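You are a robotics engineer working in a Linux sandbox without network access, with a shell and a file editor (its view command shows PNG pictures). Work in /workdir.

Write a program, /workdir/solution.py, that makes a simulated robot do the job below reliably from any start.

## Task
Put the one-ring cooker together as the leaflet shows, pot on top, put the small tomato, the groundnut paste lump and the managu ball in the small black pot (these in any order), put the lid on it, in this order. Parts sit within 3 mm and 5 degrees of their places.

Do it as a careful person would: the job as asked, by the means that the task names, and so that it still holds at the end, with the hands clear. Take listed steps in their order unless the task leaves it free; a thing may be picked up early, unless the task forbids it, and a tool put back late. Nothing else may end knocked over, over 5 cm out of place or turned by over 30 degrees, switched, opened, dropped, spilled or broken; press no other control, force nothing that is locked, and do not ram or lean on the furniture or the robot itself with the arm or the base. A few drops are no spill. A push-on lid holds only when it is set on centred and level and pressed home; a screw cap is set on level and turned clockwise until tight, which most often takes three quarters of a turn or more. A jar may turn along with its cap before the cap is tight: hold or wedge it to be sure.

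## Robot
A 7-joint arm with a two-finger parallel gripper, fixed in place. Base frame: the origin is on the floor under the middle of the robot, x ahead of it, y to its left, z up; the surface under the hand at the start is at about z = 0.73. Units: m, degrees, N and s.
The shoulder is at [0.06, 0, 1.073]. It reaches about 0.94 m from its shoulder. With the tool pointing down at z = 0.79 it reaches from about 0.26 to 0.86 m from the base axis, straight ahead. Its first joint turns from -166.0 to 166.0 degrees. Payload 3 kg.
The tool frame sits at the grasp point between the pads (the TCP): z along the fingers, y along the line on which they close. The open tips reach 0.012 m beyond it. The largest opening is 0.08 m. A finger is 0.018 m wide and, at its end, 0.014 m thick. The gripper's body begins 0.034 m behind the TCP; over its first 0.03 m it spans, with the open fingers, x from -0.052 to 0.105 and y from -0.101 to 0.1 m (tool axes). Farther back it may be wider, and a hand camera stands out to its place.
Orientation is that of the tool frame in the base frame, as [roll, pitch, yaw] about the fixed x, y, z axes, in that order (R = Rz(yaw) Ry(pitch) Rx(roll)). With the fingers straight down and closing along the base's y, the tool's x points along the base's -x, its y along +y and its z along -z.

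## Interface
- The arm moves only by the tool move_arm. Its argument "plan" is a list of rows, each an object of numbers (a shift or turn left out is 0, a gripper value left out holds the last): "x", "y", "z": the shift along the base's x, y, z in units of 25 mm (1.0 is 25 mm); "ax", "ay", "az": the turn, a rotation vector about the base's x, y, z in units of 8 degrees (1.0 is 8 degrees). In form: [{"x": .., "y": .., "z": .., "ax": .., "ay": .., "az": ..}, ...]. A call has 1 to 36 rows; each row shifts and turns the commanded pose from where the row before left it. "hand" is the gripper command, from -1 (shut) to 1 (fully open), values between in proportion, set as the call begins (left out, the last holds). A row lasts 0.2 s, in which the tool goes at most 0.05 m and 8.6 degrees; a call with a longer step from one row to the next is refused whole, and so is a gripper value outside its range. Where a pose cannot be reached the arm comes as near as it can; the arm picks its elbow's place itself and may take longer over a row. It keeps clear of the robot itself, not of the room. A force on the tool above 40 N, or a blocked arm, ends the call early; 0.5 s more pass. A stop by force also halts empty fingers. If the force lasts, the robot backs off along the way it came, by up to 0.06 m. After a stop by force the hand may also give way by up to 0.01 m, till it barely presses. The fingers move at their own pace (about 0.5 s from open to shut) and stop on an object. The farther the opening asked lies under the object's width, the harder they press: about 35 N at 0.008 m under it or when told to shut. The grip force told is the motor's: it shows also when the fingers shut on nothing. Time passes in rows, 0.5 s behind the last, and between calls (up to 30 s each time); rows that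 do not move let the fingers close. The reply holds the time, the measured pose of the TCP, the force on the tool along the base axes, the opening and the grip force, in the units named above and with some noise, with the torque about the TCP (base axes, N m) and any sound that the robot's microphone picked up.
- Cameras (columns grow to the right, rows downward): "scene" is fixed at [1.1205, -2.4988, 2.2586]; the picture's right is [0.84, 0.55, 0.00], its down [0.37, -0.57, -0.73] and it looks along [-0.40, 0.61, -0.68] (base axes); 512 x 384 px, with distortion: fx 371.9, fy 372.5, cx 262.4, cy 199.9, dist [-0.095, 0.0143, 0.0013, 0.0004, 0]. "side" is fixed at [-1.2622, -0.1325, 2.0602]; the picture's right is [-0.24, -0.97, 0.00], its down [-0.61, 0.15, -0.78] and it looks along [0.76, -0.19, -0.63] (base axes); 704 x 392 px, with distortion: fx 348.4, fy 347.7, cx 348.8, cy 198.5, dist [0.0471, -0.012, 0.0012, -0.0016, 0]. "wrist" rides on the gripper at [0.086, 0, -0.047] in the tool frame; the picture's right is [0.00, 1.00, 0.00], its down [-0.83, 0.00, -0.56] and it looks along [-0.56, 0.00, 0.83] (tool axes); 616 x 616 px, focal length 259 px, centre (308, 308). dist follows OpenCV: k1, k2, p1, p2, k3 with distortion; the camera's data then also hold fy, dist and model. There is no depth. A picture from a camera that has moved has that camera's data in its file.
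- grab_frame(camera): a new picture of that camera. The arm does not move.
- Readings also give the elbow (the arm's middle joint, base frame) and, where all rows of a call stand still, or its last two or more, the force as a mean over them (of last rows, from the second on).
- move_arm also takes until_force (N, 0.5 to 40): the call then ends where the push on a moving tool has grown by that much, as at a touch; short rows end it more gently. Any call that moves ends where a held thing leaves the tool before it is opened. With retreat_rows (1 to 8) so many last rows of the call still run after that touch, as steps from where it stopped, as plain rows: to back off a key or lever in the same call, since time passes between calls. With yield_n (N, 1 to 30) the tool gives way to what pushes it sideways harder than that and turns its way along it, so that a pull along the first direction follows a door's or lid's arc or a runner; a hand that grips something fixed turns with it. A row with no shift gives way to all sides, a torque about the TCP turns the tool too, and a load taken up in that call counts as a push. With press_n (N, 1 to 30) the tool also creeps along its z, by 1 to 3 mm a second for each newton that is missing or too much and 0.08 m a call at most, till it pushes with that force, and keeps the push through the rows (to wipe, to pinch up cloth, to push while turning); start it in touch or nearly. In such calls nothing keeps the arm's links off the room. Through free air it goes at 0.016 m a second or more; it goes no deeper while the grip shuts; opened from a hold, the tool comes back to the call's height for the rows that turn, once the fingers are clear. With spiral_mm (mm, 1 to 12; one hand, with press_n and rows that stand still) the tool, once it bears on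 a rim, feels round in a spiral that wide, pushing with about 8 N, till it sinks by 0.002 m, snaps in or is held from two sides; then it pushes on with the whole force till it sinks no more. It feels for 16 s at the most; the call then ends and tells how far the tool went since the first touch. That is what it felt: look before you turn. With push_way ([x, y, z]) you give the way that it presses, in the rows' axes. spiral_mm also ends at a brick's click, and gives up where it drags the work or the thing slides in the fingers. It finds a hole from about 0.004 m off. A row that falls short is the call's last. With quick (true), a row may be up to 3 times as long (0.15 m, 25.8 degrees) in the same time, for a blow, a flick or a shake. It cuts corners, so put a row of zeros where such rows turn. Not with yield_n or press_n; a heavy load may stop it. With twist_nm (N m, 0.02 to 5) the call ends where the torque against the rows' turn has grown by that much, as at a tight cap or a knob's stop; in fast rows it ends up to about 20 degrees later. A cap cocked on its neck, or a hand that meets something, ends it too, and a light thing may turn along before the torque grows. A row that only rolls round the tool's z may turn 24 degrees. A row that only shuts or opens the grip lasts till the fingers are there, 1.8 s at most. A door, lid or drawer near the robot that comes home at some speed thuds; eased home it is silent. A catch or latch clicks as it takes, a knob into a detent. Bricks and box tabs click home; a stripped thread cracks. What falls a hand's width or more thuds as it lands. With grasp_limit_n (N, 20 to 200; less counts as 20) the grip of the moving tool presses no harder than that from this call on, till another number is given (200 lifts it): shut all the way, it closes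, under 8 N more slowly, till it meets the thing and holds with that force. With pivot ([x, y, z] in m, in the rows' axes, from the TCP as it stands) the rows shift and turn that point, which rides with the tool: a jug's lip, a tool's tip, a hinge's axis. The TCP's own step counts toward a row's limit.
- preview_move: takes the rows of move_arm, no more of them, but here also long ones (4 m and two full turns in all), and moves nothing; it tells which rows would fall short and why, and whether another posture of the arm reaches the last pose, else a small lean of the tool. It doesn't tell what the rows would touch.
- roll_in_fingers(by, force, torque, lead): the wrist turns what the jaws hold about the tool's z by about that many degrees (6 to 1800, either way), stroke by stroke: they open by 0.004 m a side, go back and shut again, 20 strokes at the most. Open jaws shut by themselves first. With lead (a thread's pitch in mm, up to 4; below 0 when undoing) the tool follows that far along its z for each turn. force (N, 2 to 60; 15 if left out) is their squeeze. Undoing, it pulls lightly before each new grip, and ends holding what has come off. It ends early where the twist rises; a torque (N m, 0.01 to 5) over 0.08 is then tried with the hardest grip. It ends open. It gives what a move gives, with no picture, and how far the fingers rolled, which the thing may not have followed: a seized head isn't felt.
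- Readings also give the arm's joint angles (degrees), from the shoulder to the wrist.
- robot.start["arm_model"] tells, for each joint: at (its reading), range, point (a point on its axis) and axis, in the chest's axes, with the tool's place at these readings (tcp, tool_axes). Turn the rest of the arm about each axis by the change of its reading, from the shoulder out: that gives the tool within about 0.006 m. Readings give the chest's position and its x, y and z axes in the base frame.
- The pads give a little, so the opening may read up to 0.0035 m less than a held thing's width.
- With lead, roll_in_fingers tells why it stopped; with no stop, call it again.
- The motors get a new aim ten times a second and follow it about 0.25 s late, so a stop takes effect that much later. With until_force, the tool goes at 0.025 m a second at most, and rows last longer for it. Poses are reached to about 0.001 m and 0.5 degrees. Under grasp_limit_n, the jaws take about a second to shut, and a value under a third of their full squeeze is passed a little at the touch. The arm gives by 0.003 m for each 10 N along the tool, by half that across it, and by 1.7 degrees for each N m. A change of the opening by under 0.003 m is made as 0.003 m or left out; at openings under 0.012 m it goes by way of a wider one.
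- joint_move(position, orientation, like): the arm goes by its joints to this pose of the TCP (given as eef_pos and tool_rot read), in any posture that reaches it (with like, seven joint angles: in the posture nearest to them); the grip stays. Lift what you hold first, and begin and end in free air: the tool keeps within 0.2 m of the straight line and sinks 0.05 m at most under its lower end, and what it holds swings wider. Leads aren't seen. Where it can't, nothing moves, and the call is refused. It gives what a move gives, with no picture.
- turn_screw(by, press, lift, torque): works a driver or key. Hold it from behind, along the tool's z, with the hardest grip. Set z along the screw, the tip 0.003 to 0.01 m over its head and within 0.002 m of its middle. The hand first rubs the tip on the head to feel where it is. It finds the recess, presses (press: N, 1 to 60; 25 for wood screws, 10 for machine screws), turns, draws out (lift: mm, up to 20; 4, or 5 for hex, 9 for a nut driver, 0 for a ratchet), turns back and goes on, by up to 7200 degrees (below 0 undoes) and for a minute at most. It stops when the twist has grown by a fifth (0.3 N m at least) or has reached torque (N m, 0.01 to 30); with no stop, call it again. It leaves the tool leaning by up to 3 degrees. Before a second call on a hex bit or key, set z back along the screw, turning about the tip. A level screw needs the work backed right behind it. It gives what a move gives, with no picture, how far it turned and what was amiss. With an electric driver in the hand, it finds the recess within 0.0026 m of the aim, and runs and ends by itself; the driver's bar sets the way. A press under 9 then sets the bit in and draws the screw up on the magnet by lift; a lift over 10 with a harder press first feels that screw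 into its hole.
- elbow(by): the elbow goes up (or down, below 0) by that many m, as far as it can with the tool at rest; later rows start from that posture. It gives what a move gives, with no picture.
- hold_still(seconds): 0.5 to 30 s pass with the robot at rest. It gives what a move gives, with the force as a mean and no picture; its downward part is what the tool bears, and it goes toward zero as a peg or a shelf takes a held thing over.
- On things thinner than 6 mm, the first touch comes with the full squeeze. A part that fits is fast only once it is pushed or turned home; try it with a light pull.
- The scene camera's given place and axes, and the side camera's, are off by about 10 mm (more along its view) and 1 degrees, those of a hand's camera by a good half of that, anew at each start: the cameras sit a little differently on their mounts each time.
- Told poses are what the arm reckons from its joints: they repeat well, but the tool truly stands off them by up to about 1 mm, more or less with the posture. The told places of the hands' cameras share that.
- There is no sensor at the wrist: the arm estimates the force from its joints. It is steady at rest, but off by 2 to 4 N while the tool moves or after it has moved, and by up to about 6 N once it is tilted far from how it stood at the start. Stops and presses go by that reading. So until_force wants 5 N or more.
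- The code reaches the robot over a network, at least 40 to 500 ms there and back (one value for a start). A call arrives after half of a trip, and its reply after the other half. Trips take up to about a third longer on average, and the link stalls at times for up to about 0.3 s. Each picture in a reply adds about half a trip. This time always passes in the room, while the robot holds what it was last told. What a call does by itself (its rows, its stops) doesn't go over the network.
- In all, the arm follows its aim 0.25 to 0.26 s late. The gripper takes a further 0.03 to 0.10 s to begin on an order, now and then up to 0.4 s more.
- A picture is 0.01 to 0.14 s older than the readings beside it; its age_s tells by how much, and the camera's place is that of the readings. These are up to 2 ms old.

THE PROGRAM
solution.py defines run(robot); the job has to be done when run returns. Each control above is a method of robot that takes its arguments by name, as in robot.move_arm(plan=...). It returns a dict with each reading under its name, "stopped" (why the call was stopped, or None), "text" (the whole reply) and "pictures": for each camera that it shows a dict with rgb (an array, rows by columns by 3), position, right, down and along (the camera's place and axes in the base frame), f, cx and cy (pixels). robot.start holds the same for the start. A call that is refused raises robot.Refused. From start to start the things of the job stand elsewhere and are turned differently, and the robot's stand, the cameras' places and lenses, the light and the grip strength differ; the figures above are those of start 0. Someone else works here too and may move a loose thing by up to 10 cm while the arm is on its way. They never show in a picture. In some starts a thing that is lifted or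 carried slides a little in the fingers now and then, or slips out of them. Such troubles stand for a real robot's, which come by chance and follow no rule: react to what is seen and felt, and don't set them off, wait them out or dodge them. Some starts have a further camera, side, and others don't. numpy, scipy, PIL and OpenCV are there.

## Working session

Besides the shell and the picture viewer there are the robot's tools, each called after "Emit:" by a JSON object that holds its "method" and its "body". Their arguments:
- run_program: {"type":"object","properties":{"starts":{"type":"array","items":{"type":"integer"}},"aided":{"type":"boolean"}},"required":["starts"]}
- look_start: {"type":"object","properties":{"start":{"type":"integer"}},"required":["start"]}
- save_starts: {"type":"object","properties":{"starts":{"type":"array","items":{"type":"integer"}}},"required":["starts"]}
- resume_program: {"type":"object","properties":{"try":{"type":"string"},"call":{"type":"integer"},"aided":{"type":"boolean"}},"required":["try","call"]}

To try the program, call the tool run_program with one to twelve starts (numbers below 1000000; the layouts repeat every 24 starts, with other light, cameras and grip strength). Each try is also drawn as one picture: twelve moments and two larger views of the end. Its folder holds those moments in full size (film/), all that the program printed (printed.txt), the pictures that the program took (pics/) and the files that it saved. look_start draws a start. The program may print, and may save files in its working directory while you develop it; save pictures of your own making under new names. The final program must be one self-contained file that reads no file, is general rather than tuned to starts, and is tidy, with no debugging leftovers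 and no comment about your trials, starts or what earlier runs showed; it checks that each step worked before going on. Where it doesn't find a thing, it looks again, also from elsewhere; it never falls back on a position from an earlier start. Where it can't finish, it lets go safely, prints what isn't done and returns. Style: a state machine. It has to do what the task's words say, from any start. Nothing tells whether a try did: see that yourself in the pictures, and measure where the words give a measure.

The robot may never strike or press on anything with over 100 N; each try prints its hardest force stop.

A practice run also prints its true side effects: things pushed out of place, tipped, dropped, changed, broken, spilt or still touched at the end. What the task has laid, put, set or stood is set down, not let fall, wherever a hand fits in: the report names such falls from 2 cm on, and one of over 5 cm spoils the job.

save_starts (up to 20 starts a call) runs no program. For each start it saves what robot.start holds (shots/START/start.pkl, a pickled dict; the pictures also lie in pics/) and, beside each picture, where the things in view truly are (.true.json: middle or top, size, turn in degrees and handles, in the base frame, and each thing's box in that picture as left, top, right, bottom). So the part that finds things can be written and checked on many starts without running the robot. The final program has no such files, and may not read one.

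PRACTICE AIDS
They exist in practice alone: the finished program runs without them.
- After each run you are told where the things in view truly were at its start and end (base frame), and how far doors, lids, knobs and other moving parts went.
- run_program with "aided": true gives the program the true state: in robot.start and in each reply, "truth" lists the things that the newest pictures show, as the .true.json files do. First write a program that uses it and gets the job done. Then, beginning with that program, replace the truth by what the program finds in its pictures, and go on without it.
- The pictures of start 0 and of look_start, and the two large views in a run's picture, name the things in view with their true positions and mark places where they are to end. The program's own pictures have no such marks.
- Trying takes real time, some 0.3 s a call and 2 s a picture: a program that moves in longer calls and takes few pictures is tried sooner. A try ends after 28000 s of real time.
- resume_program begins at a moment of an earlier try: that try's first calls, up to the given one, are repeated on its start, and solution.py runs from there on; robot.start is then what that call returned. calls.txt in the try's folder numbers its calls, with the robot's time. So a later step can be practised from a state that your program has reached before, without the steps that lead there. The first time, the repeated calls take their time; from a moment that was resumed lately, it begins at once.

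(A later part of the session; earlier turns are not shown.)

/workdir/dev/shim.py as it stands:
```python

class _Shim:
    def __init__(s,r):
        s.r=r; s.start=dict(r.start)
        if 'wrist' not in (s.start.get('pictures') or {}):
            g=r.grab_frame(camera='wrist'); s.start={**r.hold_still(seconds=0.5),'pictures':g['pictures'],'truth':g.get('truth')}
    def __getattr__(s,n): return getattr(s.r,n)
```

```bash
cd /workdir && cat src/c_vision.py
```

```text
# ------------------------------------------------------------------ pictures

def fingers(opening):
    """The two fingers as point clouds in the tool frame."""
    y = opening / 2
    one = np.vstack([box((-0.009, 0.009), (y, y + 0.012), (-0.01, 0.011)),
                     box((-0.011, 0.011), (y + 0.004, y + 0.026), (-0.04, -0.034))])
    return [one, one * [1, -1, 1]]


def camera_pose(picture):
    u, _, v = np.linalg.svd(np.array([picture[k] for k in ('right', 'down', 'along')]).T)
    return Pose(np.array(picture['position'], float), u @ v)


class Lens:
    """What all pictures share: the camera's true pose in its told frame, and the table's colour."""

    def __init__(self):
        self.mount = Pose(np.zeros(3))
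        self.calibrated = False
        self.table = None


class View:
    """One picture of the wrist camera."""

    def __init__(self, picture, tool, opening, lens):
        self.told = camera_pose(picture)
        self.tool, self.opening, self.lens, self.f = tool, opening, lens, picture['f']
        self.centre = np.array([picture['cx'], picture['cy']]) - 0.5
        self.rgb = np.asarray(picture['rgb'], np.float32)
        self.mask_hand()

    @property
    def camera(self):
        return self.told @ self.lens.mount

    def project(self, points):
        q = self.camera.inverse()(points)
        return np.where(q[..., 2:] > 0.01, q[..., :2] / np.maximum(q[..., 2:], 0.01) * self.f + self.centre, -1e4)

    def looks_down_on(self, point, within=np.inf):
        ray = self.camera.p - point
        return np.linalg.norm(ray) < min(within, ray[2] / 0.7)

    def mask_hand(self):
        hand = np.zeros(self.rgb.shape[:2], np.uint8)
        for part in (*fingers(self.opening), box((-0.03, 0.022), (-0.1, 0.1), (-0.036, -0.035))):
            cv2.fillConvexPoly(hand, cv2.convexHull(np.int32(self.project(self.tool(part)))), 1)
        size = 11 if self.lens.calibrated else 55
        self.clear = 1 - np.float32(cv2.dilate(hand, np.ones((size, size), np.uint8)))

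    @cached_property
    def colour(self):
        r, g, b = cv2.split(np.log(cv2.GaussianBlur(self.rgb, (0, 0), 0.7) + 4))
        return np.dstack([g - r, b - g, g])

    @cached_property
    def paints(self):
        """For every pixel, how likely each paint is."""
        colour = self.colour - np.float32(self.lens.table)
        odds = {paint: (1 + np.square((colour - np.float32(mean)) / np.float32(spread)).sum(2) / 8) ** -5
                for paint, (mean, spread) in PAINTS.items()}
        total = sum(odds.values()) + 0.004
        return {paint: value / total for paint, value in odds.items()}

    @cached_property
    def bare(self):
        """Where the bare table shows: green, smooth and wide, unlike a steel rod that mirrors it."""
        fine, coarse = (cv2.GaussianBlur(self.colour[..., 2], (0, 0), blur) for blur in (1, 2.5))
        green = self.paints['table'] + self.paints['leaf'] > 0.4
        smooth = abs(fine - coarse) < 0.03
        fringe = cv2.dilate(np.uint8(~green), np.ones((11, 11))) > 0
        return cv2.morphologyEx(np.uint8(green & (smooth | fringe)), cv2.MORPH_OPEN, np.ones((9, 9))) > 0


def sample(image, pixels, method=cv2.INTER_LINEAR):
    """The image at a grid of pixels; 0 outside it."""
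    return cv2.remap(image, np.float32(pixels), None, method)


def hidden(eye, points, pose, faces, margin=0.0015):
    """Which points a convex solid covers as seen from the eye."""
    into = pose.inverse()
    start = into(eye)
    outside = faces[:, :3] @ start + faces[:, 3] - margin
    rate = (into(points) - start) @ faces[:, :3].T
    when = -outside / np.where(abs(rate) < 1e-9, 1e-9, rate)
    return np.where(rate < 0, when, 0).max(1) < np.where(rate >= 0, when, 1).min(1).clip(max=1)


def through_mouth(eye, points, pot):
    """Which points inside the pot show through its mouth."""
    start, ends = pot.inverse()(eye), pot.inverse()(points)
    crossing = start + (ends - start) * (POT_HEIGHT - start[2]) / (ends[:, 2:] - start[2])
    return np.hypot(*crossing[:, :2].T) < POT_MOUTH - 0.003


def in_pot(pose, pot):
    return gap(pose.p, pot.p) < 0.065 and pot.p[2] - 0.01 < pose.p[2] < pot.p[2] + 0.045


def outline(view, cloud, swell):
    """Points along a convex cloud's outline, with their pixels and outward normals."""
    corners = view.project(cloud)
    if corners.min() <= -1e4:
        return np.zeros((0, 3)), np.zeros((0, 2)), np.zeros((0, 2))
    first = cv2.convexHull(np.float32(corners), returnPoints=False)[:, 0]
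    second = np.roll(first, -1)
    sides = corners[second] - corners[first]
    lengths = np.linalg.norm(sides, axis=1)
    ends = np.cumsum(lengths)
    walk = np.arange(1, ends[-1], np.clip(0.002 * view.f / np.linalg.norm(cloud - view.camera.p, axis=1).min(), 2.5, 6))
    k = np.searchsorted(ends, walk)
    share = ((ends[k] - walk) / lengths[k])[:, None]
    points = cloud[first[k]] * share + cloud[second[k]] * (1 - share)
    outward = np.cross(cloud[second[k]] - cloud[first[k]], points - view.camera.p)
    points += swell * outward / np.linalg.norm(outward, axis=1, keepdims=True)
    return points, view.project(points), sides[k, ::-1] * [1, -1] / lengths[k, None]


def find_edges(view, pixels, normals, contrast, span):
    """How far along each normal, within `span` pixels, the edge lies (nan where there is none)."""
    steps = np.arange(-np.ceil(span) - 2.5, np.ceil(span) + 2.6, 0.5)
    across = pixels[:, None] + steps[None, :, None] * normals[:, None]
    sideways = normals[:, None, ::-1] * [1, -1]
    colours = np.mean([sample(view.rgb, across + k * sideways, cv2.INTER_CUBIC) for k in (-1, 0, 1)], axis=0)
    profile = colours @ np.float32(contrast / np.linalg.norm(contrast))
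    drop = (profile[:, :-8] + profile[:, 2:-6] - profile[:, 6:-2] - profile[:, 8:]) / 2
    before, slope, after = (profile[:, k:k - 8] - profile[:, k + 2:k - 6] for k in (2, 3, 4))
    peaks, steps = (slope >= before) & (slope >= after) & (slope > 2) & (drop > 6), steps[4:-4]
    best = (peaks * np.sqrt(abs(slope)) / (1 + (steps / span) ** 2)).argmax(1)
    a, b, c = (values[np.arange(len(best)), best] for values in (before, slope, after))
    return np.where(peaks.any(1), steps[best] + 0.25 * (a - c) / np.minimum(a - 2 * b + c, -1e-6), np.nan)


def trace(view, kind, poses, reach):
    """Pairs the visible outline of a thing with edges in the picture, up to `reach` away.

    Returns the outline's points, pixel normals, edge offsets and the pixels per metre there.
    """
    pose, eye, found = poses[kind], view.camera.p, [np.zeros((0, 7))]
    for edge, apart in zip(kind.edges, kind.apart):
        points, pixels, normals = outline(view, pose(edge.cloud), edge.swell)
        if not len(points):
            continue
        seen = (sample(view.clear, pixels[None])[0] > 0.99) & (abs(pixels - view.centre) < view.centre - 6).all(1)
        seen &= pose.inverse()(points)[:, 2] < edge.below
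        for other, there in poses.items():
            rays = points - eye
            miss = np.linalg.norm(np.cross(rays, there.p - eye), axis=1) / np.linalg.norm(rays, axis=1)
            for k, faces in enumerate(other.faces):
                near = seen & (miss < np.hypot(other.radius, other.height) + 0.002)
                if near.any() and (other is not kind or apart[k]):
                    inside = other is POT and kind in FOODS and in_pot(pose, there)
                    seen[near] = through_mouth(eye, points[near], there) if inside else ~hidden(eye, points[near], there, faces)
        if seen.sum() > 3:
            points, pixels, normals = points[seen], pixels[seen], normals[seen]
            scale = view.f / ((points - eye) @ view.camera.R[:, 2])
            span = np.clip(max(reach, 3 * kind.roughness) * np.median(scale), 1.5, 30)
            offsets = find_edges(view, pixels, normals, edge.contrast, span)
            found.append(np.c_[points, normals, offsets, scale])
    found = np.vstack(found)
    return found[:, :3], found[:, 3:5], found[:, 5], found[:, 6]


NO_TURN = (1e-3, 1e-3, 1e-3)


@dataclass
class Leeway:
    """How far a pose may be off, along and about the axes of `about` (the thing's own if left out)."""
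    shifts: tuple = (0.01, 0.01, 1e-5)
    turns: tuple = NO_TURN
    about: Pose = None

    @property
    def stiffness(self):
        return np.array([*self.shifts, *np.radians(self.turns)]) ** -2.0


def resting(kind):
    return Leeway(turns=(1e-3, 1e-3, 5 if kind.period else 1e-3))


def askew(kind):
    return Leeway((0.01, 0.01, 0.01), (10, 10, 5 if kind.period else 1e-3))


def agreement(views, kind, poses):
    """The share of a thing's visible outline that lies on an edge, and how many points were tried."""
    traces = [trace(view, kind, poses, 0.001) for view in views]
    hits = np.concatenate([abs(offsets) < 2 * np.hypot(0.4, kind.roughness * scale) for _, _, offsets, scale in traces])
    return hits.sum() / max(len(hits), 25), len(hits)


def paint_share(views, kind, pose):
    """How much of the thing's main paint shows where it is taken to be."""
    paint, height, region = kind.marks[0]
    patch = Sheet((0, 0), kind.radius, 0.002).xy.reshape(-1, 2)
    patch = patch[region(*patch.T)]
    points, amount, shown = pose(np.c_[patch, np.full(len(patch), height)]), 0, 1e-6
    for view in views:
        pixels = view.project(points)[None]
        amount += (sample(view.paints[paint], pixels) * sample(view.clear, pixels)).sum()
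        shown += sample(view.clear, pixels).sum()
    return amount / shown


def fit(views, poses, free, reach, calibrate=False):
    """The poses after the things in `free` (kind: leeway) are moved until their outlines lie on the edges.

    `reach` is how far off they may be. With `calibrate`, the camera's mount is fitted as well.
    """
    poses, lens = dict(poses), views[0].lens
    frames = {kind: leeway.about or poses[kind] for kind, leeway in free.items()}
    mount = Leeway((0.01,) * 3, (1,) * 3) if calibrate else Leeway((1e-7,) * 3)
    stiffness = np.concatenate([leeway.stiffness for leeway in (*free.values(), mount)])
    total = np.zeros(len(stiffness))
    for span in (reach, reach, reach / 2, max(reach / 4, 0.001), 0.001, 0.001):
        table = []
        for (n, kind), view in product(enumerate(free), views):
            points, normals, offsets, scale = trace(view, kind, poses, span)
            q = view.camera.inverse()(points)
            slope = np.c_[normals, -(normals * q[:, :2]).sum(1) / q[:, 2]] * scale[:, None]
            pull = slope @ view.camera.R.T @ frames[kind].R
            rows = np.zeros((len(points), len(total)))
            rows[:, 6 * n:6 * n + 6] = np.c_[pull, np.cross(frames[kind].inverse()(points), pull)]
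            rows[:, -6:] = -np.c_[slope, np.cross(q, slope)]
            table.append(np.c_[rows, offsets, np.hypot(0.4, kind.roughness * scale), span * scale / 4])
        table = np.vstack(table)
        table = table[np.isfinite(table[:, -3])]
        rows, (offsets, noise, spread) = table[:, :-3], table[:, -3:].T
        step = np.zeros(len(total))
        for soften in (3, 2, 1, 1, 1):
            misfit = (offsets - rows @ step) / np.maximum(noise, soften * spread)
            weighted = rows.T * 0.2 / (noise * (1 + misfit ** 2)) ** 2
            step = np.linalg.solve(weighted @ rows + np.diag(stiffness), weighted @ offsets - stiffness * total)
        total += step
        changes = [Pose(change[:3], turn(np.degrees(change[3:]))) for change in step.reshape(-1, 6)]
        for kind, change in zip(free, changes):
            poses[kind] = frames[kind] @ change @ frames[kind].inverse() @ poses[kind]
            frames[kind] = frames[kind] @ change
        if calibrate:
            lens.mount = lens.mount @ changes[-1]
    return poses


def best_fit(views, poses, kind, guesses):
    """Fits a thing from each guess (pose, leeway, reach, doubt): the share of its outline and the pose of the best."""
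    found = []
    for pose, leeway, reach, doubt in guesses:
        fitted = fit(views, poses | {kind: pose}, {kind: leeway}, reach)
        if reach > 0.006:
            fitted = fit(views, fitted, {kind: leeway}, 0.003)
        share = agreement(views, kind, fitted)[0]
        found.append((share - doubt, share, fitted[kind]))
    return max(found, key=lambda option: option[0])[1:]


def ripple(view, crown):
    """The wave that the crown's 24 teeth make in the light along its rim, as a complex number."""
    angles = np.linspace(0, 2 * np.pi, 480, endpoint=False)
    pixels = view.project(crown(ring(0.0283, CROWN.height, len(angles))))[None]
    light, clear = sample(view.rgb[..., 2], pixels)[0], sample(view.clear, pixels)[0]
    return ((light - np.roll(light, 10)) * clear) @ np.exp(24j * angles) / (light @ clear + 1)


def by_its_teeth(view, crown):
    """The crown's pose, turned about its axis so that its x lies in a gap between two teeth."""
    return crown @ level(np.zeros(3), wrap(np.degrees(np.angle(ripple(view, crown))) / 24 + 7.5, 15))


def toothless(views, crown):
    """Whether near pictures show no teeth on the crown, as when it lies upside down."""
    near = [view for view in views if view.looks_down_on(crown.p, 0.3) and agreement([view], CROWN, {CROWN: crown})[1] > 60]
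    return bool(near) and max(abs(ripple(view, crown)) for view in near) < 0.04


class Sheet:
    """A square grid over the table."""

    def __init__(self, centre, half, cell):
        self.cell, self.size = cell, 2 * int(half / cell) + 1
        self.corner = np.array(centre[:2]) - self.size // 2 * cell
        self.xy = self.corner + cell * np.indices((self.size, self.size)).transpose(1, 2, 0)

    def index(self, points):
        return np.clip(np.rint((points[..., :2] - self.corner) / self.cell).astype(int), 0, self.size - 1)

    def pixels(self, view, z):
        return view.project(np.dstack([self.xy, np.full(self.xy.shape[:2], z)]))

    def painted(self, views, paints, z):
        """How likely one of the paints is at the height z of each cell, and whether the cell was seen."""
        amount = weight = 0
        for view in views:
            pixels = self.pixels(view, z)
            rise = view.camera.p[2] - z
            steepness = rise / np.hypot(np.linalg.norm(self.xy - view.camera.p[:2], axis=2), rise)
            trust = sample(view.clear, pixels) * steepness ** 4 * (steepness > 0.4)
            amount = amount + trust * sample(sum(view.paints[paint] for paint in paints), pixels)
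            weight = weight + trust
        return np.float32(amount / np.maximum(weight, 1e-6)), np.float32(weight > 1e-3)


def spot(views, kind, near, within, rest, ground):
    """The places that look most like the thing resting at a height on some ground: [(likeness, pose)]."""
    cell = 0.004 if kind.period else 0.003
    sheet, patch = Sheet(near, within + kind.radius + 0.025, cell), Sheet((0, 0), kind.radius + 0.025, cell)
    layers = [sheet.painted(views, ground if paint == 'ground' else [paint], rest + z) for paint, z, _ in kind.marks]
    yaws = np.arange(0, kind.period or 1, 4)
    scores = np.ones((len(yaws), sheet.size, sheet.size))
    for score, yaw in zip(scores, yaws):
        x, y = (patch.xy @ turn(yaw * UP)[:2, :2]).transpose(2, 0, 1)
        for (amount, seen), (_, _, region) in zip(layers, kind.marks):
            stencil = np.float32(region(x, y) / region(x, y).sum())
            hit, shown = (cv2.filter2D(a, -1, stencil, borderType=cv2.BORDER_CONSTANT) for a in (amount * seen, seen))
            score *= hit / np.maximum(shown, 0.6)
    best, found = scores.max(0) * (np.linalg.norm(sheet.xy - near[:2], axis=2) < within), []
    for _ in range(3):
        at = np.unravel_index(best.argmax(), best.shape)
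        found.append((best[at], level([*sheet.xy[at], rest], yaws[scores[:, at[0], at[1]].argmax()])))
        best[np.linalg.norm(sheet.xy - sheet.xy[at], axis=2) < 0.045] = 0
    return found


def has_bore(views, kind, pose):
    """Whether a disc has a dark hole in its middle, as the mill's burrs have."""
    top, depths = pose([0, 0, kind.height]), []
    patch = Sheet(top, 0.012, 0.001)
    middle = np.linalg.norm(patch.xy - top[:2], axis=2) < 0.007
    for view in views:
        pixels = patch.pixels(view, top[2])
        if sample(view.clear, pixels).min() > 0.99 and view.looks_down_on(top):
            light = sample(view.colour[..., 2], pixels)
            depths.append(np.median(light[~middle]) - light[middle].min())
    return bool(depths) and np.median(depths) > 0.3


def shows_spigot(views, kind, pose):
    """Whether the cap's spigot stands out of its upper face, as it does when the cap is upside down."""
    height, steps = 0.0145 if kind in UPTURNED else 0.02, []
    for view in views:
        pixels = view.project(pose(np.array([ring(radius, height) for radius in (0.012, 0.015, 0.0185)])))
        if sample(view.clear, pixels).min() > 0.99:
            inner, edge, outer = sample(view.colour[..., 2], pixels).mean(1)
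            steps.append(edge - outer - 1.17 * max(0, inner - edge))
    return bool(steps) and np.mean(steps) > 0.08


def table_colour(views):
    """The colour of the table top: what is green beside the hand's grey. None if too little of it shows."""
    colours = np.vstack([view.colour[::4, ::4].reshape(-1, 3) for view in views])
    grey = np.median(np.vstack([view.colour[-40:-10, 100:-100].reshape(-1, 3) for view in views]), axis=0)
    tint = colours - grey
    green = colours[(tint[:, 0] > 0.11) & (tint[:, 1] < 0) & (tint[:, 2] > -1.3)]
    return np.median(green, axis=0) if len(green) > 1500 else None
```

```bash
cd /workdir && cat src/d_plan.py; cat dev/build.py dev/p_up.py dev/p_flip.py dev/resume.py
```

```text
# ------------------------------------------------------------------ room for the hand

class Clutter:
    """Whatever else stands on the table: the space that no picture has shown to be empty."""

    def __init__(self, centre):
        self.sheet = Sheet(centre, 0.7, 0.007)
        self.levels = TABLE + np.arange(0, 0.32, 0.012)
        self.filled = np.ones((self.sheet.size, self.sheet.size, len(self.levels)), bool)
        self.seen = np.zeros(self.filled.shape[:2], bool)

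    def carve(self, view, poses):
        """Empties what lies in front of the bare table or above a large known thing in this picture."""
        floor = np.where(view.bare, 0, np.inf).astype(np.float32)
        for kind, pose in sorted(poses.items(), key=lambda item: item[1].p[2] + item[0].height):
            for corners in (pose(solid) for solid in kind.solids):
                pixels = view.project(corners)
                if kind.radius > 0.05 and pixels.min() > -1e4:
                    hull, top = cv2.convexHull(np.int32(pixels)), corners[:, 2].max()
                    cv2.fillConvexPoly(floor, hull, top)
                    cv2.polylines(floor, [hull], True, top, 7)
        floor = cv2.dilate(np.where(view.clear > 0, floor, np.inf).astype(np.float32), np.ones((7, 7)))
        i, j, k = np.nonzero(self.filled)
        u, v = np.rint(view.project(np.c_[self.sheet.xy[i, j], self.levels[k]])).astype(int).T
        shown = (u >= 0) & (u < floor.shape[1]) & (v >= 0) & (v < floor.shape[0])
        i, j, k, u, v = (a[shown] for a in (i, j, k, u, v))
        self.filled[i, j, k] = self.levels[k] < floor[v, u]
        self.seen |= sample(view.clear, self.sheet.pixels(view, TABLE)) > 0.99

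    def forget(self, poses):
        """Takes the known things, and the blind corners beside them, out of the clutter."""
        for kind, pose in poses.items():
            patch = np.zeros(self.filled.shape[:2], np.uint8)
            cv2.fillConvexPoly(patch, cv2.convexHull(self.sheet.index(pose(kind.points))[:, ::-1].astype(np.int32)), 1)
            near = cv2.distanceTransform(1 - patch, cv2.DIST_L2, 3) * self.sheet.cell < (0.05 if kind in FOODS else 0.025)
            self.filled &= ~(near[..., None] & (self.levels < pose.p[2] + kind.height + 0.04))

    def covers(self, point):
        """Whether something unknown has been lying round a point all along."""
        return self.filled[np.linalg.norm(self.sheet.xy - point[:2], axis=2) < 0.018, 0].mean() > 0.7

    def lean_leaflet(self, cooker):
        """Empties the space over the leaflet, which leans back behind the cooker."""
        x, y = ((self.sheet.xy - cooker.p[:2]) @ cooker.R[:2, :2]).transpose(2, 0, 1)
        foot = x[self.filled[..., 0] & (x > 0.11) & (abs(y) < 0.18)].min(initial=0.2)
        face = TABLE + 0.02 + LEAFLET_SLOPE * (x - foot)
        self.filled &= ~(((x >= foot) & (abs(y) < 0.28))[..., None] & (self.levels > face[..., None]))

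    def table(self):
        """Which cells lie well within the table's edges."""
        table = np.zeros(self.seen.shape, np.uint8)
        bare = cv2.erode(np.uint8(~self.filled[..., 0]), np.ones((3, 3)))
        _, patches, stats, _ = cv2.connectedComponentsWithStats(bare)
        largest = patches == 1 + stats[1:, cv2.CC_STAT_AREA].argmax()
        cv2.fillConvexPoly(table, cv2.convexHull(cv2.findNonZero(np.uint8(largest))), 1)
        return cv2.erode(table & self.seen, np.ones((13, 13)))

    def heights(self):
        """The top of the clutter that stands on the table, for each cell."""
        stack = np.cumprod(self.filled, axis=2).sum(2) * self.table()
        return np.where(stack > 0, self.levels[stack.astype(int) - 1] + 0.006, 0)


def lattice(xs, ys, z, pitch=0.01):
    return np.array(list(product(*(np.linspace(a, b, int((b - a) / pitch) + 2) for a, b in (xs, ys)), [z])))


HAND_BODY = np.vstack([lattice((-0.022, 0.022), (-0.101, 0.101), -0.034),
                       lattice((0.022, 0.105), (-0.045, 0.045), -0.034),
                       *[lattice((x, x), (-0.101, 0.101), z) for x, z in ((0.034, -0.045), (-0.034, -0.045))],
                       *[lattice((x, x), (-0.101, 0.101), z) for x in (-0.034, 0.034) for z in (-0.075, -0.1)],
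                       lattice((-0.052, -0.052), (-0.06, 0.06), -0.055), lattice((0.11, 0.11), (-0.045, 0.045), -0.08),
                       lathe((0.055, -0.11), (0.06, -0.14), (0.06, -0.17), count=16)])
ARM_BALL = lathe((0.018, -0.059), (0.044, -0.044), (0.062, 0), count=10)
FULL_STRETCH = 0.717


def finger_points(opening):
    one = np.vstack([lattice((-0.009, 0.009), (opening / 2, opening / 2 + thick), z, 0.005)
                     for thick, z in ((0.013, 0.012), (0.016, -0.005), (0.022, -0.02), (0.028, -0.034))])
    return np.vstack([one, one * [1, -1, 1]])


def flange_of(tool):
    return tool.p - 0.207 * tool.R[:, 2]


def wrist_of(tool, forearm):
    """The point in which the wrist's axes cross, for a direction of the forearm."""
    return flange_of(tool) - 0.088 * across(forearm, tool.R[:, 2])


def stretch(tool):
    """How near to the shoulder the wrist can be."""
    return np.linalg.norm(wrist_of(tool, flange_of(tool) - SHOULDER) - SHOULDER)


def posture(tool, lean):
    """The wrist and the forearm's direction, with the elbow leaning by an angle to the right of the top."""
    forearm = flange_of(tool) - SHOULDER
    for _ in range(3):
        wrist = wrist_of(tool, forearm)
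        span = np.linalg.norm(wrist - SHOULDER)
        line = (wrist - SHOULDER) / span
        bend = np.arccos(min(1, (span ** 2 + 0.393 ** 2 - 0.327 ** 2) / (2 * span * 0.393))) + 0.212
        forearm = np.cos(bend) * line - np.sin(bend) * turn(lean * line) @ across(UP, line)
    return wrist, forearm


def swivel(tool, elbow):
    """The angle by which the elbow leans to the right of the top of its circle."""
    lean = 0
    for _ in range(3):
        line = posture(tool, lean)[0] - SHOULDER
        top, out = across(UP, line), across(elbow - SHOULDER, line)
        lean = np.degrees(np.arctan2(np.cross(top, out) @ line / np.linalg.norm(line), top @ out))
    return lean


def last_joint(tool):
    """How far the last joint stands from the middle of its range, and the lean of the elbow that keeps it within."""
    spun = wrap(azimuth(tool.p) + 45 - Pose(tool.p, tool.R @ FINGERS_DOWN).yaw)
    for lean in -np.sign(spun) * np.arange(0, 61, 15):
        x, y, along = posture(tool, lean)[1] @ tool.R
        straight = along > 0.98 and not lean  # then the forearm shares the turn
        if straight or abs(spun + wrap(np.degrees(np.arctan2(y, -x)) + 45 - spun)) < 163:
            return abs(spun), lean
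    return np.inf, 0


def spin_and_lean(tool):
    """The tool's spin, counted within the last joint's range, and its lean in its own axes."""
    swing = Rotation.align_vectors([tool.R[:, 2]], [-UP])[0].as_matrix()
    middle = azimuth(tool.p) + 45
    spin = middle + wrap(Pose(tool.p, swing.T @ tool.R @ FINGERS_DOWN).yaw - middle)
    return spin, Rotation.from_matrix(hand_pose(tool.p, spin).R.T @ tool.R).as_rotvec(degrees=True)


def course(tool):
    """A pose as azimuth, radius, height, spin, pitch and roll: what changes evenly on a move."""
    spin, (roll, pitch, _) = spin_and_lean(tool)
    return np.array([azimuth(tool.p), gap(tool.p, SHOULDER), tool.p[2], spin, pitch, roll])


def between(start, end, shares):
    """Poses on the way from one to another, on an arc round the shoulder and drawn in where out of reach."""
    a, b, path = course(start), course(end), []
    for share in shares:
        heading, radius, z, *angles = a + share * (b - a)
        excess = stretch(hand_pose(polar(heading, radius, z), *angles)) - FULL_STRETCH - 0.001
        path.append(hand_pose(polar(heading, radius - 1.1 * max(0, excess), z), *angles))
    return path


def arm_points(tool, leans):
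    """Points on the underside of the hand's body, the wrist and the forearm, which bulges to the left."""
    middles = [flange_of(tool)]
    for lean in leans:
        wrist, forearm = posture(tool, lean)
        left = np.cross(across(forearm, tool.R[:, 2]), tool.R[:, 2])
        middles += [wrist + aside * left - back * forearm
                    for aside, back in ((0, 0), (0.045, 0), (0.09, 0), (0.06, 0.1), (0.02, 0.2))]
    return np.vstack([tool(HAND_BODY), *(middle + ARM_BALL for middle in middles)])


class Terrain:
    """The height of everything on the table, swollen by a few margins."""
    MARGINS = (0.003, 0.006, 0.012, 0.021)

    def __init__(self, clutter, poses):
        self.sheet = Sheet(clutter.sheet.xy.mean((0, 1)), 0.7, 0.003)
        cells = tuple(clutter.sheet.index(self.sheet.xy).transpose(2, 0, 1))
        height = np.float32(clutter.heights()[cells])
        for kind, pose in poses.items():
            for corners in (pose(solid) for solid in kind.solids):
                layer = np.zeros_like(height)
                cv2.fillConvexPoly(layer, cv2.convexHull(self.sheet.index(corners)[:, ::-1].astype(np.int32)),
                                   corners[:, 2].max())
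                if kind is POT:
                    layer[np.linalg.norm(self.sheet.xy - pose.p[:2], axis=2) < POT_MOUTH] = pose.p[2] + POT_FLOOR
                if kind in FOODS:
                    out = np.linalg.norm(self.sheet.xy - pose.p[:2], axis=2) / kind.radius
                    layer -= kind.height / 2 * (1 - np.sqrt(1 - np.minimum(out, 1) ** 2))
                np.maximum(height, layer, out=height)
        self.bare = np.uint8(height == 0) & clutter.table()[cells]
        sizes = [2 * round(margin / self.sheet.cell) + 1 for margin in self.MARGINS]
        self.swollen = np.array([cv2.dilate(height, cv2.getStructuringElement(cv2.MORPH_ELLIPSE, (size, size))) + margin
                                 for size, margin in zip(sizes, self.MARGINS)])

    def shortfall(self, points):
        """How far the points would have to rise to keep each margin."""
        i, j = self.sheet.index(points).T
        return (self.swollen[:, i, j] - points[:, 2]).max(1)

    def clearings(self, near):
        """The roomiest places of bare table that are handy to the arm and to a point: [(cost, point)]."""
        room = cv2.distanceTransform(self.bare, cv2.DIST_L2, 3)[::8, ::8] * self.sheet.cell
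        points = [np.r_[xy, TABLE] for xy in self.sheet.xy[::8, ::8][room > 0.055]]
        costs = [60 * max(0, 0.09 - space) + 3 * gap(point, near) + 30 * max(0, abs(gap(point, SHOULDER) - 0.62) - 0.16)
                 for point, space in zip(points, room[room > 0.055])]
        return [(costs[k], points[k]) for k in np.argsort(costs)[:40]]

    def cost(self, tool, opening):
        """How awkward a pose of the hand is; infinite where it is out of reach or touches something."""
        reach = max(stretch(tool), stretch(tool.raised(0.08)))
        if reach > FULL_STRETCH or tool(HAND_BODY)[:, 2].min() < TABLE + 0.009:
            return np.inf
        twist, lean = last_joint(tool)
        body, tips = self.shortfall(arm_points(tool, [lean])) > 0, self.shortfall(tool(finger_points(opening))) > 0
        if twist > 158 or body[0] or tips[0]:
            return np.inf
        strain = max(0, reach - 0.695) * 60 + max(0, twist - 125) * 0.05 + abs(lean) * 0.02
        return body @ (0, 3, 1.5, 0.7) + tips @ (0, 2, 1, 0.4) + strain


# ------------------------------------------------------------------ ways to hold the things

PITCHES = (-15, -8, 0, 8, 15, 22, 29, 36, 43)


@dataclass
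class Grasp:
    """The hand's pose in a thing's frame.

    Once lifted, the thing sags by an angle about the tool's x; with `drag` it is only drawn that way over the table.
    """
    hand: Pose
    opening: float
    cost: float
    sag: float = 0
    drag: np.ndarray = None

    @property
    def grip(self):
        pivot = Pose(np.array([0, 0, -0.022]))
        return pivot @ Pose(np.zeros(3), turn([self.sag, 0, 0])) @ pivot.inverse() @ self.hand.inverse()


def pinches(contact, lowest, opening, spins, pitches, rolls=(0,)):
    """Grasps with the pads' lower middle on a point of the thing and their tips above `lowest`."""
    for spin, pitch, roll in product(spins, pitches, rolls):
        hand = hand_pose(contact, spin, pitch, roll) @ Pose(np.array([0, 0, -0.005]))
        hand = hand.raised(max(0, lowest - hand(finger_points(opening))[:, 2].min()))
        yield Grasp(hand, opening, 0.025 * abs(pitch) + 0.5 * abs(roll))


def ways_to_hold():
    spins, pitches = range(0, 360, 10), PITCHES
    ways = {CROWN: [*pinches((0, 0, 0.0125), 0.007, 0.074, spins, pitches, (-3, 0, 3))],
            CAP: [*pinches((0, 0, 0.0105), 0.005, 0.072, spins, pitches, (-3, 0, 3))],
            LID: [*pinches((0, 0, 0.030), 0.0225, 0.052, spins, pitches)], SUPPORT: [], POT: []}
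    for kind in FOODS:
        ways[kind] = [*pinches((0, 0, 0.0175), 0.004, 2 * kind.radius + 0.014, spins, pitches[:7])]
    for kind, middle in zip(UPTURNED, (0.0065, 0.004)):
        steep, flat = (pinches((0, 0, middle), 0.0015, 0.074, spins, each, (-3, 0, 3)) for each in ((43, 50), pitches[:7]))
        ways[kind] = [*steep, *(Grasp(way.hand, way.opening, way.cost + 8) for way in flat)]
    for side in range(0, 360, 90):
        ways[SUPPORT] += pinches(0.046 * unit(side) + 0.036 * UP, 0, 0.026, (side, side + 180), pitches[1:7])
    for side, camera in product([*range(40, 141, 10), *range(220, 321, 10)], (90, -90)):
        hand = hand_pose(POT_RIM * unit(side) + (POT_HEIGHT - 0.018) * UP, side + camera)
        ways[POT].append(Grasp(hand, 0.03, 0.015 * abs(wrap(side - camera / 90 * 50, 180)), 5.1 * np.sign(camera)))
    return ways


def presses(kind):
    """Poses of the shut hand, in a round thing's frame, with the fingertips on its top: in the middle or on the near side."""
    spots = {CAP: [(0, 0.015), (0.008, 0.015)], LID: [(0, LID.height), (0.06, 0.014)]}.get(kind, [(0, kind.height)])
    for spin, pitch, roll in product(range(0, 360, 12), PITCHES, (0, 8, -8, 15, -15, 22, -22, 26, -26, 29, -29)):
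        hand = hand_pose((0, 0, 0), spin, pitch, roll)
        tips = hand(finger_points(0))
        lowest = tips[tips[:, 2] < tips[:, 2].min() + 0.002].mean(0)
        if kind is CROWN:  # its top is a hollow, which the tips hook into
            lowest = np.r_[hand([0, 0, 0.012])[:2], tips[:, 2].min() + 0.007]
        pointing = unit(np.degrees(np.arctan2(hand.R[1, 2], hand.R[0, 2])))
        for off, height in spots:
            contact = height * UP - off * pointing
            yield Grasp(hand.moved(contact - lowest), 0, 0.02 * abs(pitch) + 0.06 * abs(roll) + 0.7 * (off > 0))


@dataclass
class Seat:
    """Where a part belongs: centred on its parents, so high above the first one's foot and so turned against it."""
    parents: tuple
    height: float
    yaw: float = 0
    period: float = 0


SEATS = {CROWN: Seat((COOKER,), 0.062, 0, 15), CAP: Seat((CROWN,), 0.014), SUPPORT: Seat((COOKER,), DECK, 0, 90),
         POT: Seat((COOKER, SUPPORT), 0.104, 90, 180), LID: Seat((POT,), 0.072)}
HELD_WIDTH = {CROWN: 0.057, UPTURNED_CROWN: 0.057, CAP: 0.0545, UPTURNED_CAP: 0.0545,
              SUPPORT: 0.0055, POT: 0.005, LID: 0.031}
# For each food: an opening that clears it, the squeeze that holds it, and the most that it is to bear.
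FOOD_HOLD = {TOMATO: (0.051, 1.15, 6), MANAGU: (0.0554, 1.15, 6), PASTE: (0.051, 0.78, 2.3)}


def seat(kind, poses, yaw):
    """The pose in which a part belongs that is nearest to the given yaw."""
    place = SEATS[kind]
    base, middle = poses[place.parents[0]], np.mean([poses[parent].p for parent in place.parents], axis=0)
    if place.period:
        yaw += wrap(base.yaw + place.yaw - yaw, place.period)
    return level([*middle[:2], base.p[2] + place.height], yaw)


def release_opening(kind):
    return 2 * kind.radius + 0.006 if kind in FOODS else HELD_WIDTH[kind] + 0.015


def stands(kind, hand, near, terrain):
    """Poses of the hand that stand an upturned disc on its rim, with room ahead for it to topple: [(cost, pose)].

    If the hand holds it too upright for that, they lay it down where it can be taken better.
    """
    steep, found = hand.tilt < 142, []
    for (cost, point), spin in product(terrain.clearings(near), range(0, 360, 20)):
        disc = level(point, spin)
        if steep:
            tool = hand_pose(point + 0.035 * unit(spin), spin, -30)
            disc = tool @ hand.inverse()
        tool = (disc @ hand).raised(TABLE - disc(kind.points)[:, 2].min())
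        found.append((cost + terrain.cost(tool.raised(0.006), release_opening(kind)), tool))
    return found


SUPPORT_FRAME = np.vstack(around(4, lattice((0.082, 0.082), (-0.082, 0.082), 0, 0.005)))


@dataclass
class Errand:
    """A disc beyond reach that the pan support is yet to draw by `drag`, and the place that the support goes back to."""
    disc: Kind
    drag: np.ndarray
    home: Pose

    def landings(self, hand, poses, terrain):
        """Poses of the hand with a corner of the support low behind the disc, or else with it at home: [(cost, pose)]."""
        if self.drag is None:
            tools = [self.home @ level(np.zeros(3), yaw) @ hand for yaw in range(0, 360, 90)]
            return [(terrain.cost(tool, release_opening(SUPPORT)), tool) for tool in tools]
        found, path = [], np.linspace(0, 1, 9)[:, None, None] * self.drag
        for skew, tilt in product(np.arange(-45, 46, 7.5), (0, 8, 15)):
            heading = azimuth(SHOULDER + self.drag) + skew
            corner = level(poses[self.disc].p - 0.045 * unit(heading) + 0.003 * UP, heading)
            supports = [corner @ Pose(np.zeros(3), turn([0, -tilt, 0])) @ level([0.108, 0, 0], yaw)
                        for yaw in range(45, 360, 90)]
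            touches = terrain.shortfall(np.vstack(supports[0](SUPPORT_FRAME) + path)) > 0
            cost = touches @ (0, 2, 1, 0.4) + 0.02 * abs(skew) + 0.04 * tilt
            found += [(cost + max(terrain.cost(tool, 0), terrain.cost(tool.moved(self.drag), 0)), tool)
                      for tool in (support @ hand for support in supports if not touches[0])]
        return found


def landings(kind, hand, poses, terrain):
    """Poses of the hand in which the thing it holds is at its place: [(cost, pose)]."""
    opening = release_opening(kind)
    if kind in UPTURNED:
        return stands(kind, hand, poses[kind].p, terrain)
    if kind not in FOODS:
        tools = [seat(kind, poses, yaw) @ hand for yaw in range(0, 360, SEATS[kind].period or 15)]
        return [(terrain.cost(tool, opening), tool) for tool in tools]
    pot, found = poses[POT], []
    others = [poses[other].p for other in FOODS if other is not kind and other in poses and in_pot(poses[other], pot)]
    for radius, side, lift in product((0.02, 0.031, 0.035), range(0, 360, 10), (0, 0.014)):
        point = pot.p + radius * unit(side) + (POT_HEIGHT - 0.0305 + lift) * UP
        gaps = np.array([gap(point, other) for other in others])
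        crowding = 1000 * np.maximum(0, 0.053 - gaps).sum() + 400 * abs(gaps - 0.056).sum() + 400 * (0.035 - radius)
        for spin in range(side, side + 360, 180 if radius > 0.03 else 90):
            tool = hand_pose(point, spin)
            found.append((crowding + 800 * lift + terrain.cost(tool, opening), tool))
    return found


def looking_at(point, distance, spin, pitch=0.0):
    """The pose of the hand that shows a point in the middle of the picture."""
    aim = hand_pose(point, spin, pitch)
    return aim @ Pose(-CAMERA - distance * np.array([-0.562, 0, 0.827]))

import sys,glob
src=''.join(open(f).read() for f in sorted(glob.glob('/workdir/src/?_*.py')))
open('/workdir/dev/sol.py','w').write(src)
open('/workdir/solution.py','w').write(src+('' if 'final' in sys.argv else open('/workdir/dev/harness.py').read()))

def probe(j,say):
    state=State.SEARCH; n=len(j.done); j.poses[CROWN]=level([0.7,0.3,0.8]); j.arm.go(j.arm.tool.raised(0.05))
    while state is not State.END and len(j.done)==n:
        j.visits[state,j.kind]+=1
        if j.visits[state,j.kind]>VISITS.get(state,np.inf): state=State.FINISH
        state=getattr(j,state.name.lower())()
    say('done',len(j.done),{f'{s.name}:{k.name if k else ""}':n for (s,k),n in j.visits.items() if s in VISITS or s in(State.SEARCH,State.RECOVER,State.NUDGE)})
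    j.finish(); j.arm.picture(j.lens)

def machine(j,state,say):
    n=len(j.done)
    while state is not State.END and len(j.done)==n:
        j.visits[state,j.kind]+=1
        if j.visits[state,j.kind]>VISITS.get(state,np.inf): state=State.FINISH
        state=getattr(j,state.name.lower())()
    say('done',len(j.done),{f'{s.name}:{k.name if k else ""}':n for (s,k),n in j.visits.items() if s in VISITS or s in(State.SEARCH,State.RECOVER,State.NUDGE)})
def probe(j,say):
    a=j.arm
    for attempt in range(3):
        j.track([j.look_round(j.poses[CROWN].p,0.25,1)[0]],CROWN)
        t=j.terrain(CROWN); pose=j.poses[CROWN]
        j.way=j.rated_ways([*pinches((0,0,0.0145),0.004,0.074,range(0,360,10),(43,50))],pose,t)[0][1]
        j.travel((pose@j.way.hand).raised(0.05),hand=grip_command(0.074)); j.track([j.look()],CROWN)
        hand=j.poses[CROWN]@j.way.hand; j.straddle(hand); a.shut(20); j.grip=j.way.grip
        a.go(a.tool.raised(0.03)); c,g=min(stands(CROWN,j.way.hand,pose.p,t),key=lambda o:o[0])
        j.travel(g.raised(0.05)); j.goal=g; j.turn_over()
        for v in j.look_round(j.poses[CROWN].p,0.25,1): pass
        r=tru(j,CROWN); say(r)
        if r and r[1]>170: break
        if r and r[1]>45: return
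        if r: j.poses[CROWN]=level([*r[0][:2],TABLE])
    machine(j,State.SEARCH,say)
    j.finish(); a.picture(j.lens)
"""resume.py RUN ndone probe.py : solution.py = src + harness + embedded survey + probe"""
import sys,zlib,base64,subprocess
from vm import folder
subprocess.run(['python3','/workdir/dev/build.py'])
blob=base64.b64encode(zlib.compress(open(folder(sys.argv[1])+'/survey.pkl','rb').read())).decode()
open('/workdir/solution.py','a').write(open('/workdir/dev/shim.py').read()+f'''
import zlib,base64
def resumed(robot):
    spy=_Spy(_Shim(robot)); j=Job(spy); K={{k.name:k for k in _NAMES.values()}}
    raw=zlib.decompress(base64.b64decode({blob!r})); open('survey.pkl','wb').write(raw)
    mp,mR,table,bias,P,bits,seen,centre=pickle.loads(raw)
    j.lens.mount=Pose(mp,mR); j.lens.table=table; j.lens.calibrated=True
    j.poses={{K[k]:Pose(*v) for k,v in P.items()}}; j.clutter=Clutter(centre)
    j.clutter.filled=np.unpackbits(bits)[:j.clutter.filled.size].reshape(j.clutter.filled.shape)>0; j.clutter.seen=seen
    for k in JOB[:{sys.argv[2]}]:
        if k not in FOODS: j.poses[k]=seat(k,j.poses,0)
        j.done.append(k)
    j.kind=JOB[{sys.argv[2]}]
    return j
def run(robot):
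    out=sys.stdout; sys.stdout=open('log.txt','w',buffering=1); j=resumed(robot)
    def say(*a): print(*a,file=out); print('>>',*a)
    try: probe(j,say)
    except Exception: traceback.print_exc(file=out)
    pickle.dump(j.arm.robot.rec,open('rec.pkl','wb')); sys.stdout=out
def tru(j,k):
    j.arm.picture(j.lens); t=j.arm.robot.truth.get(k)
    return (t['centre'],t['tilt']) if k in j.arm.robot.fresh else None
'''+open(sys.argv[3]).read())
```

```bash
cd /workdir && sed -n 58,72p runs/102_start188/calls.txt | cut -c1-200; cd dev && python3 resume.py 98:188 0 p_up.py; cat harness.py
```

```text
58 142.4 s move_arm
59 144.4 s move_arm
60 147.5 s move_arm
61 149.5 s move_arm
62 152.3 s move_arm
63 154.7 s move_arm
64 161.2 s move_arm
65 162.9 s move_arm
66 165.4 s move_arm
67 165.7 s grab_frame
68 166.2 s grab_frame
69 167.8 s move_arm
70 168.0 s grab_frame
71 174.0 s move_arm
72 174.2 s grab_frame


# ================================================================== development harness
import sys, pickle, time, traceback
_NAMES={'one-ring cooker':COOKER,'burner crown':CROWN,'little burner cap':CAP,'square pan support':SUPPORT,'small black pot':POT,'steel pot lid':LID,'small tomato':TOMATO,'groundnut paste lump':PASTE,'managu ball':MANAGU}
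class _Spy:
    def __init__(s,robot):
        s.r=robot; s.start=robot.start; s.Refused=robot.Refused; s.n=0; s.rec=[]; s.truth={}; s.keep(robot.start,'start',{})
    def keep(s,r,name,kw):
        d={k:v for k,v in r.items() if k not in('pictures','arm_model')}
        d['pictures']={c:{k:v for k,v in p.items() if k!='rgb'} for c,p in (r.get('pictures') or {}).items()}
        s.rec.append((name,d))
        s.fresh=set()
        for t in (r.get('truth') or []) if d['pictures'] else []:
            if t['name'] in _NAMES and 'centre' in t: s.truth[_NAMES[t['name']]]=t; s.fresh.add(_NAMES[t['name']])
    def __getattr__(s,name):
        def call(**kw):
            r=getattr(s.r,name)(**kw); s.n+=1; s.keep(r,name,kw)
            if name=='grab_frame': print(f'  #{s.n} PIC')
            else:
                t=Pose(np.array(r['eef_pos']),Rotation.from_euler('xyz',r['tool_rot'],degrees=True).as_matrix()); c=course(t)
                print(f"  #{s.n} {r['time_s']}s n{len(kw.get('plan',[]))}",{k:round(v,3) for k,v in kw.items() if k!='plan' and np.isscalar(v)} or '',r['eef_pos'],f"s{c[3]-c[0]:.0f} p{c[4]:.1f} r{c[5]:.1f} w{r['opening']} g{r['finger_force']} F{r['force']}",('STOP '+r['stopped'][:70]) if r['stopped'] else '', ' '.join('STOP '+l for l in r['text'].split('\n') if 'leant' in l or 'sound' in l or 'thud' in l), f"el{swivel(t,np.array(r['elbow'])):.0f}" if name=='elbow' or abs(swivel(t,np.array(r['elbow'])))>25 else '', r.get('sound') or r.get('sounds') or '')
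            return r
        return call
def _p(p): return f"{np.round(p.p,4).tolist()} y{p.yaw:.1f} t{p.tilt:.1f}"
def _err(job,k):
    t=job.arm.robot.truth.get(k)
    if t is None or k not in job.poses or k not in job.arm.robot.fresh: return ''
    p=job.poses[k]; c=p([-0.002 if k is COOKER else 0,0,k.height/2 if k is not COOKER else 0.039])
    return f"err{np.round((c-t['centre'])*1000,1).tolist()} dy{wrap(p.yaw-t['yaw'],k.period or 15):.1f} tt{t['tilt']}"
def _ag(v,k,j): return '%.2f/%d'%agreement(v,k,j.poses)+' c%.2f'%paint_share(v,k,j.poses[k])
def _wrap(name,after):
    f=getattr(Job,name)
    def g(self,*a,**kw):
        t=time.process_time(); r=f(self,*a,**kw); after(self,a,r,time.process_time()-t); return r
    setattr(Job,name,g)
def _state(name):
    def after(j,a,r,t):
        print(f"== {name} {j.kind.name if j.kind else ''} -> {r.name} cpu{t:.1f}")
        if name=='survey':
            pickle.dump((j.lens.mount.p,j.lens.mount.R,j.lens.table,j.arm.bias,{k.name:(p.p,p.R) for k,p in j.poses.items()},np.packbits(j.clutter.filled),j.clutter.seen,j.workplace()),open('survey.pkl','wb'))
            print('bias',np.round(j.arm.bias*1000,2),np.round((j.arm.mount.p-CAMERA)*1000,2))
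            print('mount',np.round(j.lens.mount.p*1000,2),np.round(Rotation.from_matrix(j.lens.mount.R).as_rotvec(degrees=True),2))
            j.arm.robot.fresh=set(j.arm.robot.truth)
            for k,p in j.poses.items(): print('   ',k.name,_p(p),_err(j,k))
    _wrap(name,after)
for _s in State:
    if _s is not State.END: _state(_s.name.lower())
_wrap('track',lambda j,a,r,t:print('   track',a[1].name,r,_p(j.poses[a[1]]),_ag(a[0],a[1],j),_err(j,a[1])))
_wrap('locate',lambda j,a,r,t:print('   locate',a[1].name,r,*((_p(j.poses[a[1]]),_ag(a[0],a[1],j),_err(j,a[1])) if r else ())))
_wrap('measure',lambda j,a,r,t:[print('   measure',k.name,_p(j.poses[k]),_ag(a[0],k,j),_err(j,k)) for k in a[1]])
_wrap('still_held',lambda j,a,r,t:print('   held',r,_p(j.poses[j.kind]),'slid',np.round((j.grip.p-j.way.grip.p)*1000,1),_ag([a[0]],j.kind,j),_err(j,j.kind)))
_wrap('seated',lambda j,a,r,t:print('   seated',a[0].name,r,np.round((j.poses[a[0]].p-seat(a[0],j.poses,0).p)*1000,1),_p(j.poses[a[0]])))
_wrap('plan',lambda j,a,r,t:print('   plan',r and (np.round(course(j.poses[j.kind]@r.hand),3).tolist(),round(float(j.terrain(j.kind).cost(j.poses[j.kind]@r.hand,r.opening)),2),r.drag),f'cpu{t:.1f}'))
def run(robot):
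    out=sys.stdout; sys.stdout=open('log.txt','w',buffering=1); spy=_Spy(robot); job=Job(spy)
    try: job.run()
    except Exception: traceback.print_exc(file=sys.stdout); print('CRASH',file=out)
    pickle.dump(spy.rec,open('rec.pkl','wb')); sys.stdout=out
    print('done',len(job.done),'calls',spy.n,{f'{s.name}:{k.name if k else ""}':n for (s,k),n in job.visits.items() if n>1 and s in VISITS or s in(State.SEARCH,State.RECOVER,State.NUDGE)})
```

Emit:
{"method": "resume_program", "body": {"try": "102_start188", "call": 66, "aided": true}}

```text
start 188: the program ran to its end; ended at 430 s after 119 calls; force stops 0; side effects: none; picture: runs/104_start188/film.png
truly, at the start (base frame, m): burner crown middle [0.687, 0.291, 0.74], turned 147.0 degrees; little burner cap middle [0.793, 0.352, 0.737], turned 59.0 degrees; square pan support middle [0.463, 0.347, 0.753], turned 118.0 degrees; small black pot middle [0.553, -0.189, 0.769], turned -53.0 degrees; small tomato middle [0.542, 0.158, 0.757], turned 30.0 degrees; pot top [0.553, -0.189, 0.734], turned -53.0 degrees; groundnut paste lump middle [0.57, 0.001, 0.755], turned -80.0 degrees; managu ball middle [0.556, 0.081, 0.758], turned -80.0 degrees; steel pot lid middle [0.796, -0.149, 0.75], turned -94.0 degrees; prep board middle [0.556, 0.08, 0.734], turned -80.0 degrees
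truly, at the end (base frame, m): burner crown middle [0.721, 0.352, 0.759], turned 174.0 degrees; little burner cap middle [0.793, 0.352, 0.737], turned 59.0 degrees; square pan support middle [0.463, 0.347, 0.753], turned 118.0 degrees; small black pot middle [0.553, -0.189, 0.769], turned -53.0 degrees; small tomato middle [0.542, 0.158, 0.757], turned 30.0 degrees; pot top [0.553, -0.189, 0.734], turned -53.0 degrees; groundnut paste lump middle [0.57, 0.001, 0.755], turned -80.0 degrees; managu ball middle [0.556, 0.081, 0.758], turned -80.0 degrees; steel pot lid middle [0.796, -0.149, 0.75], turned -94.0 degrees; prep board middle [0.556, 0.08, 0.734], turned -80.0 degrees
done 0 {'SEARCH:burner crown': 9}
```

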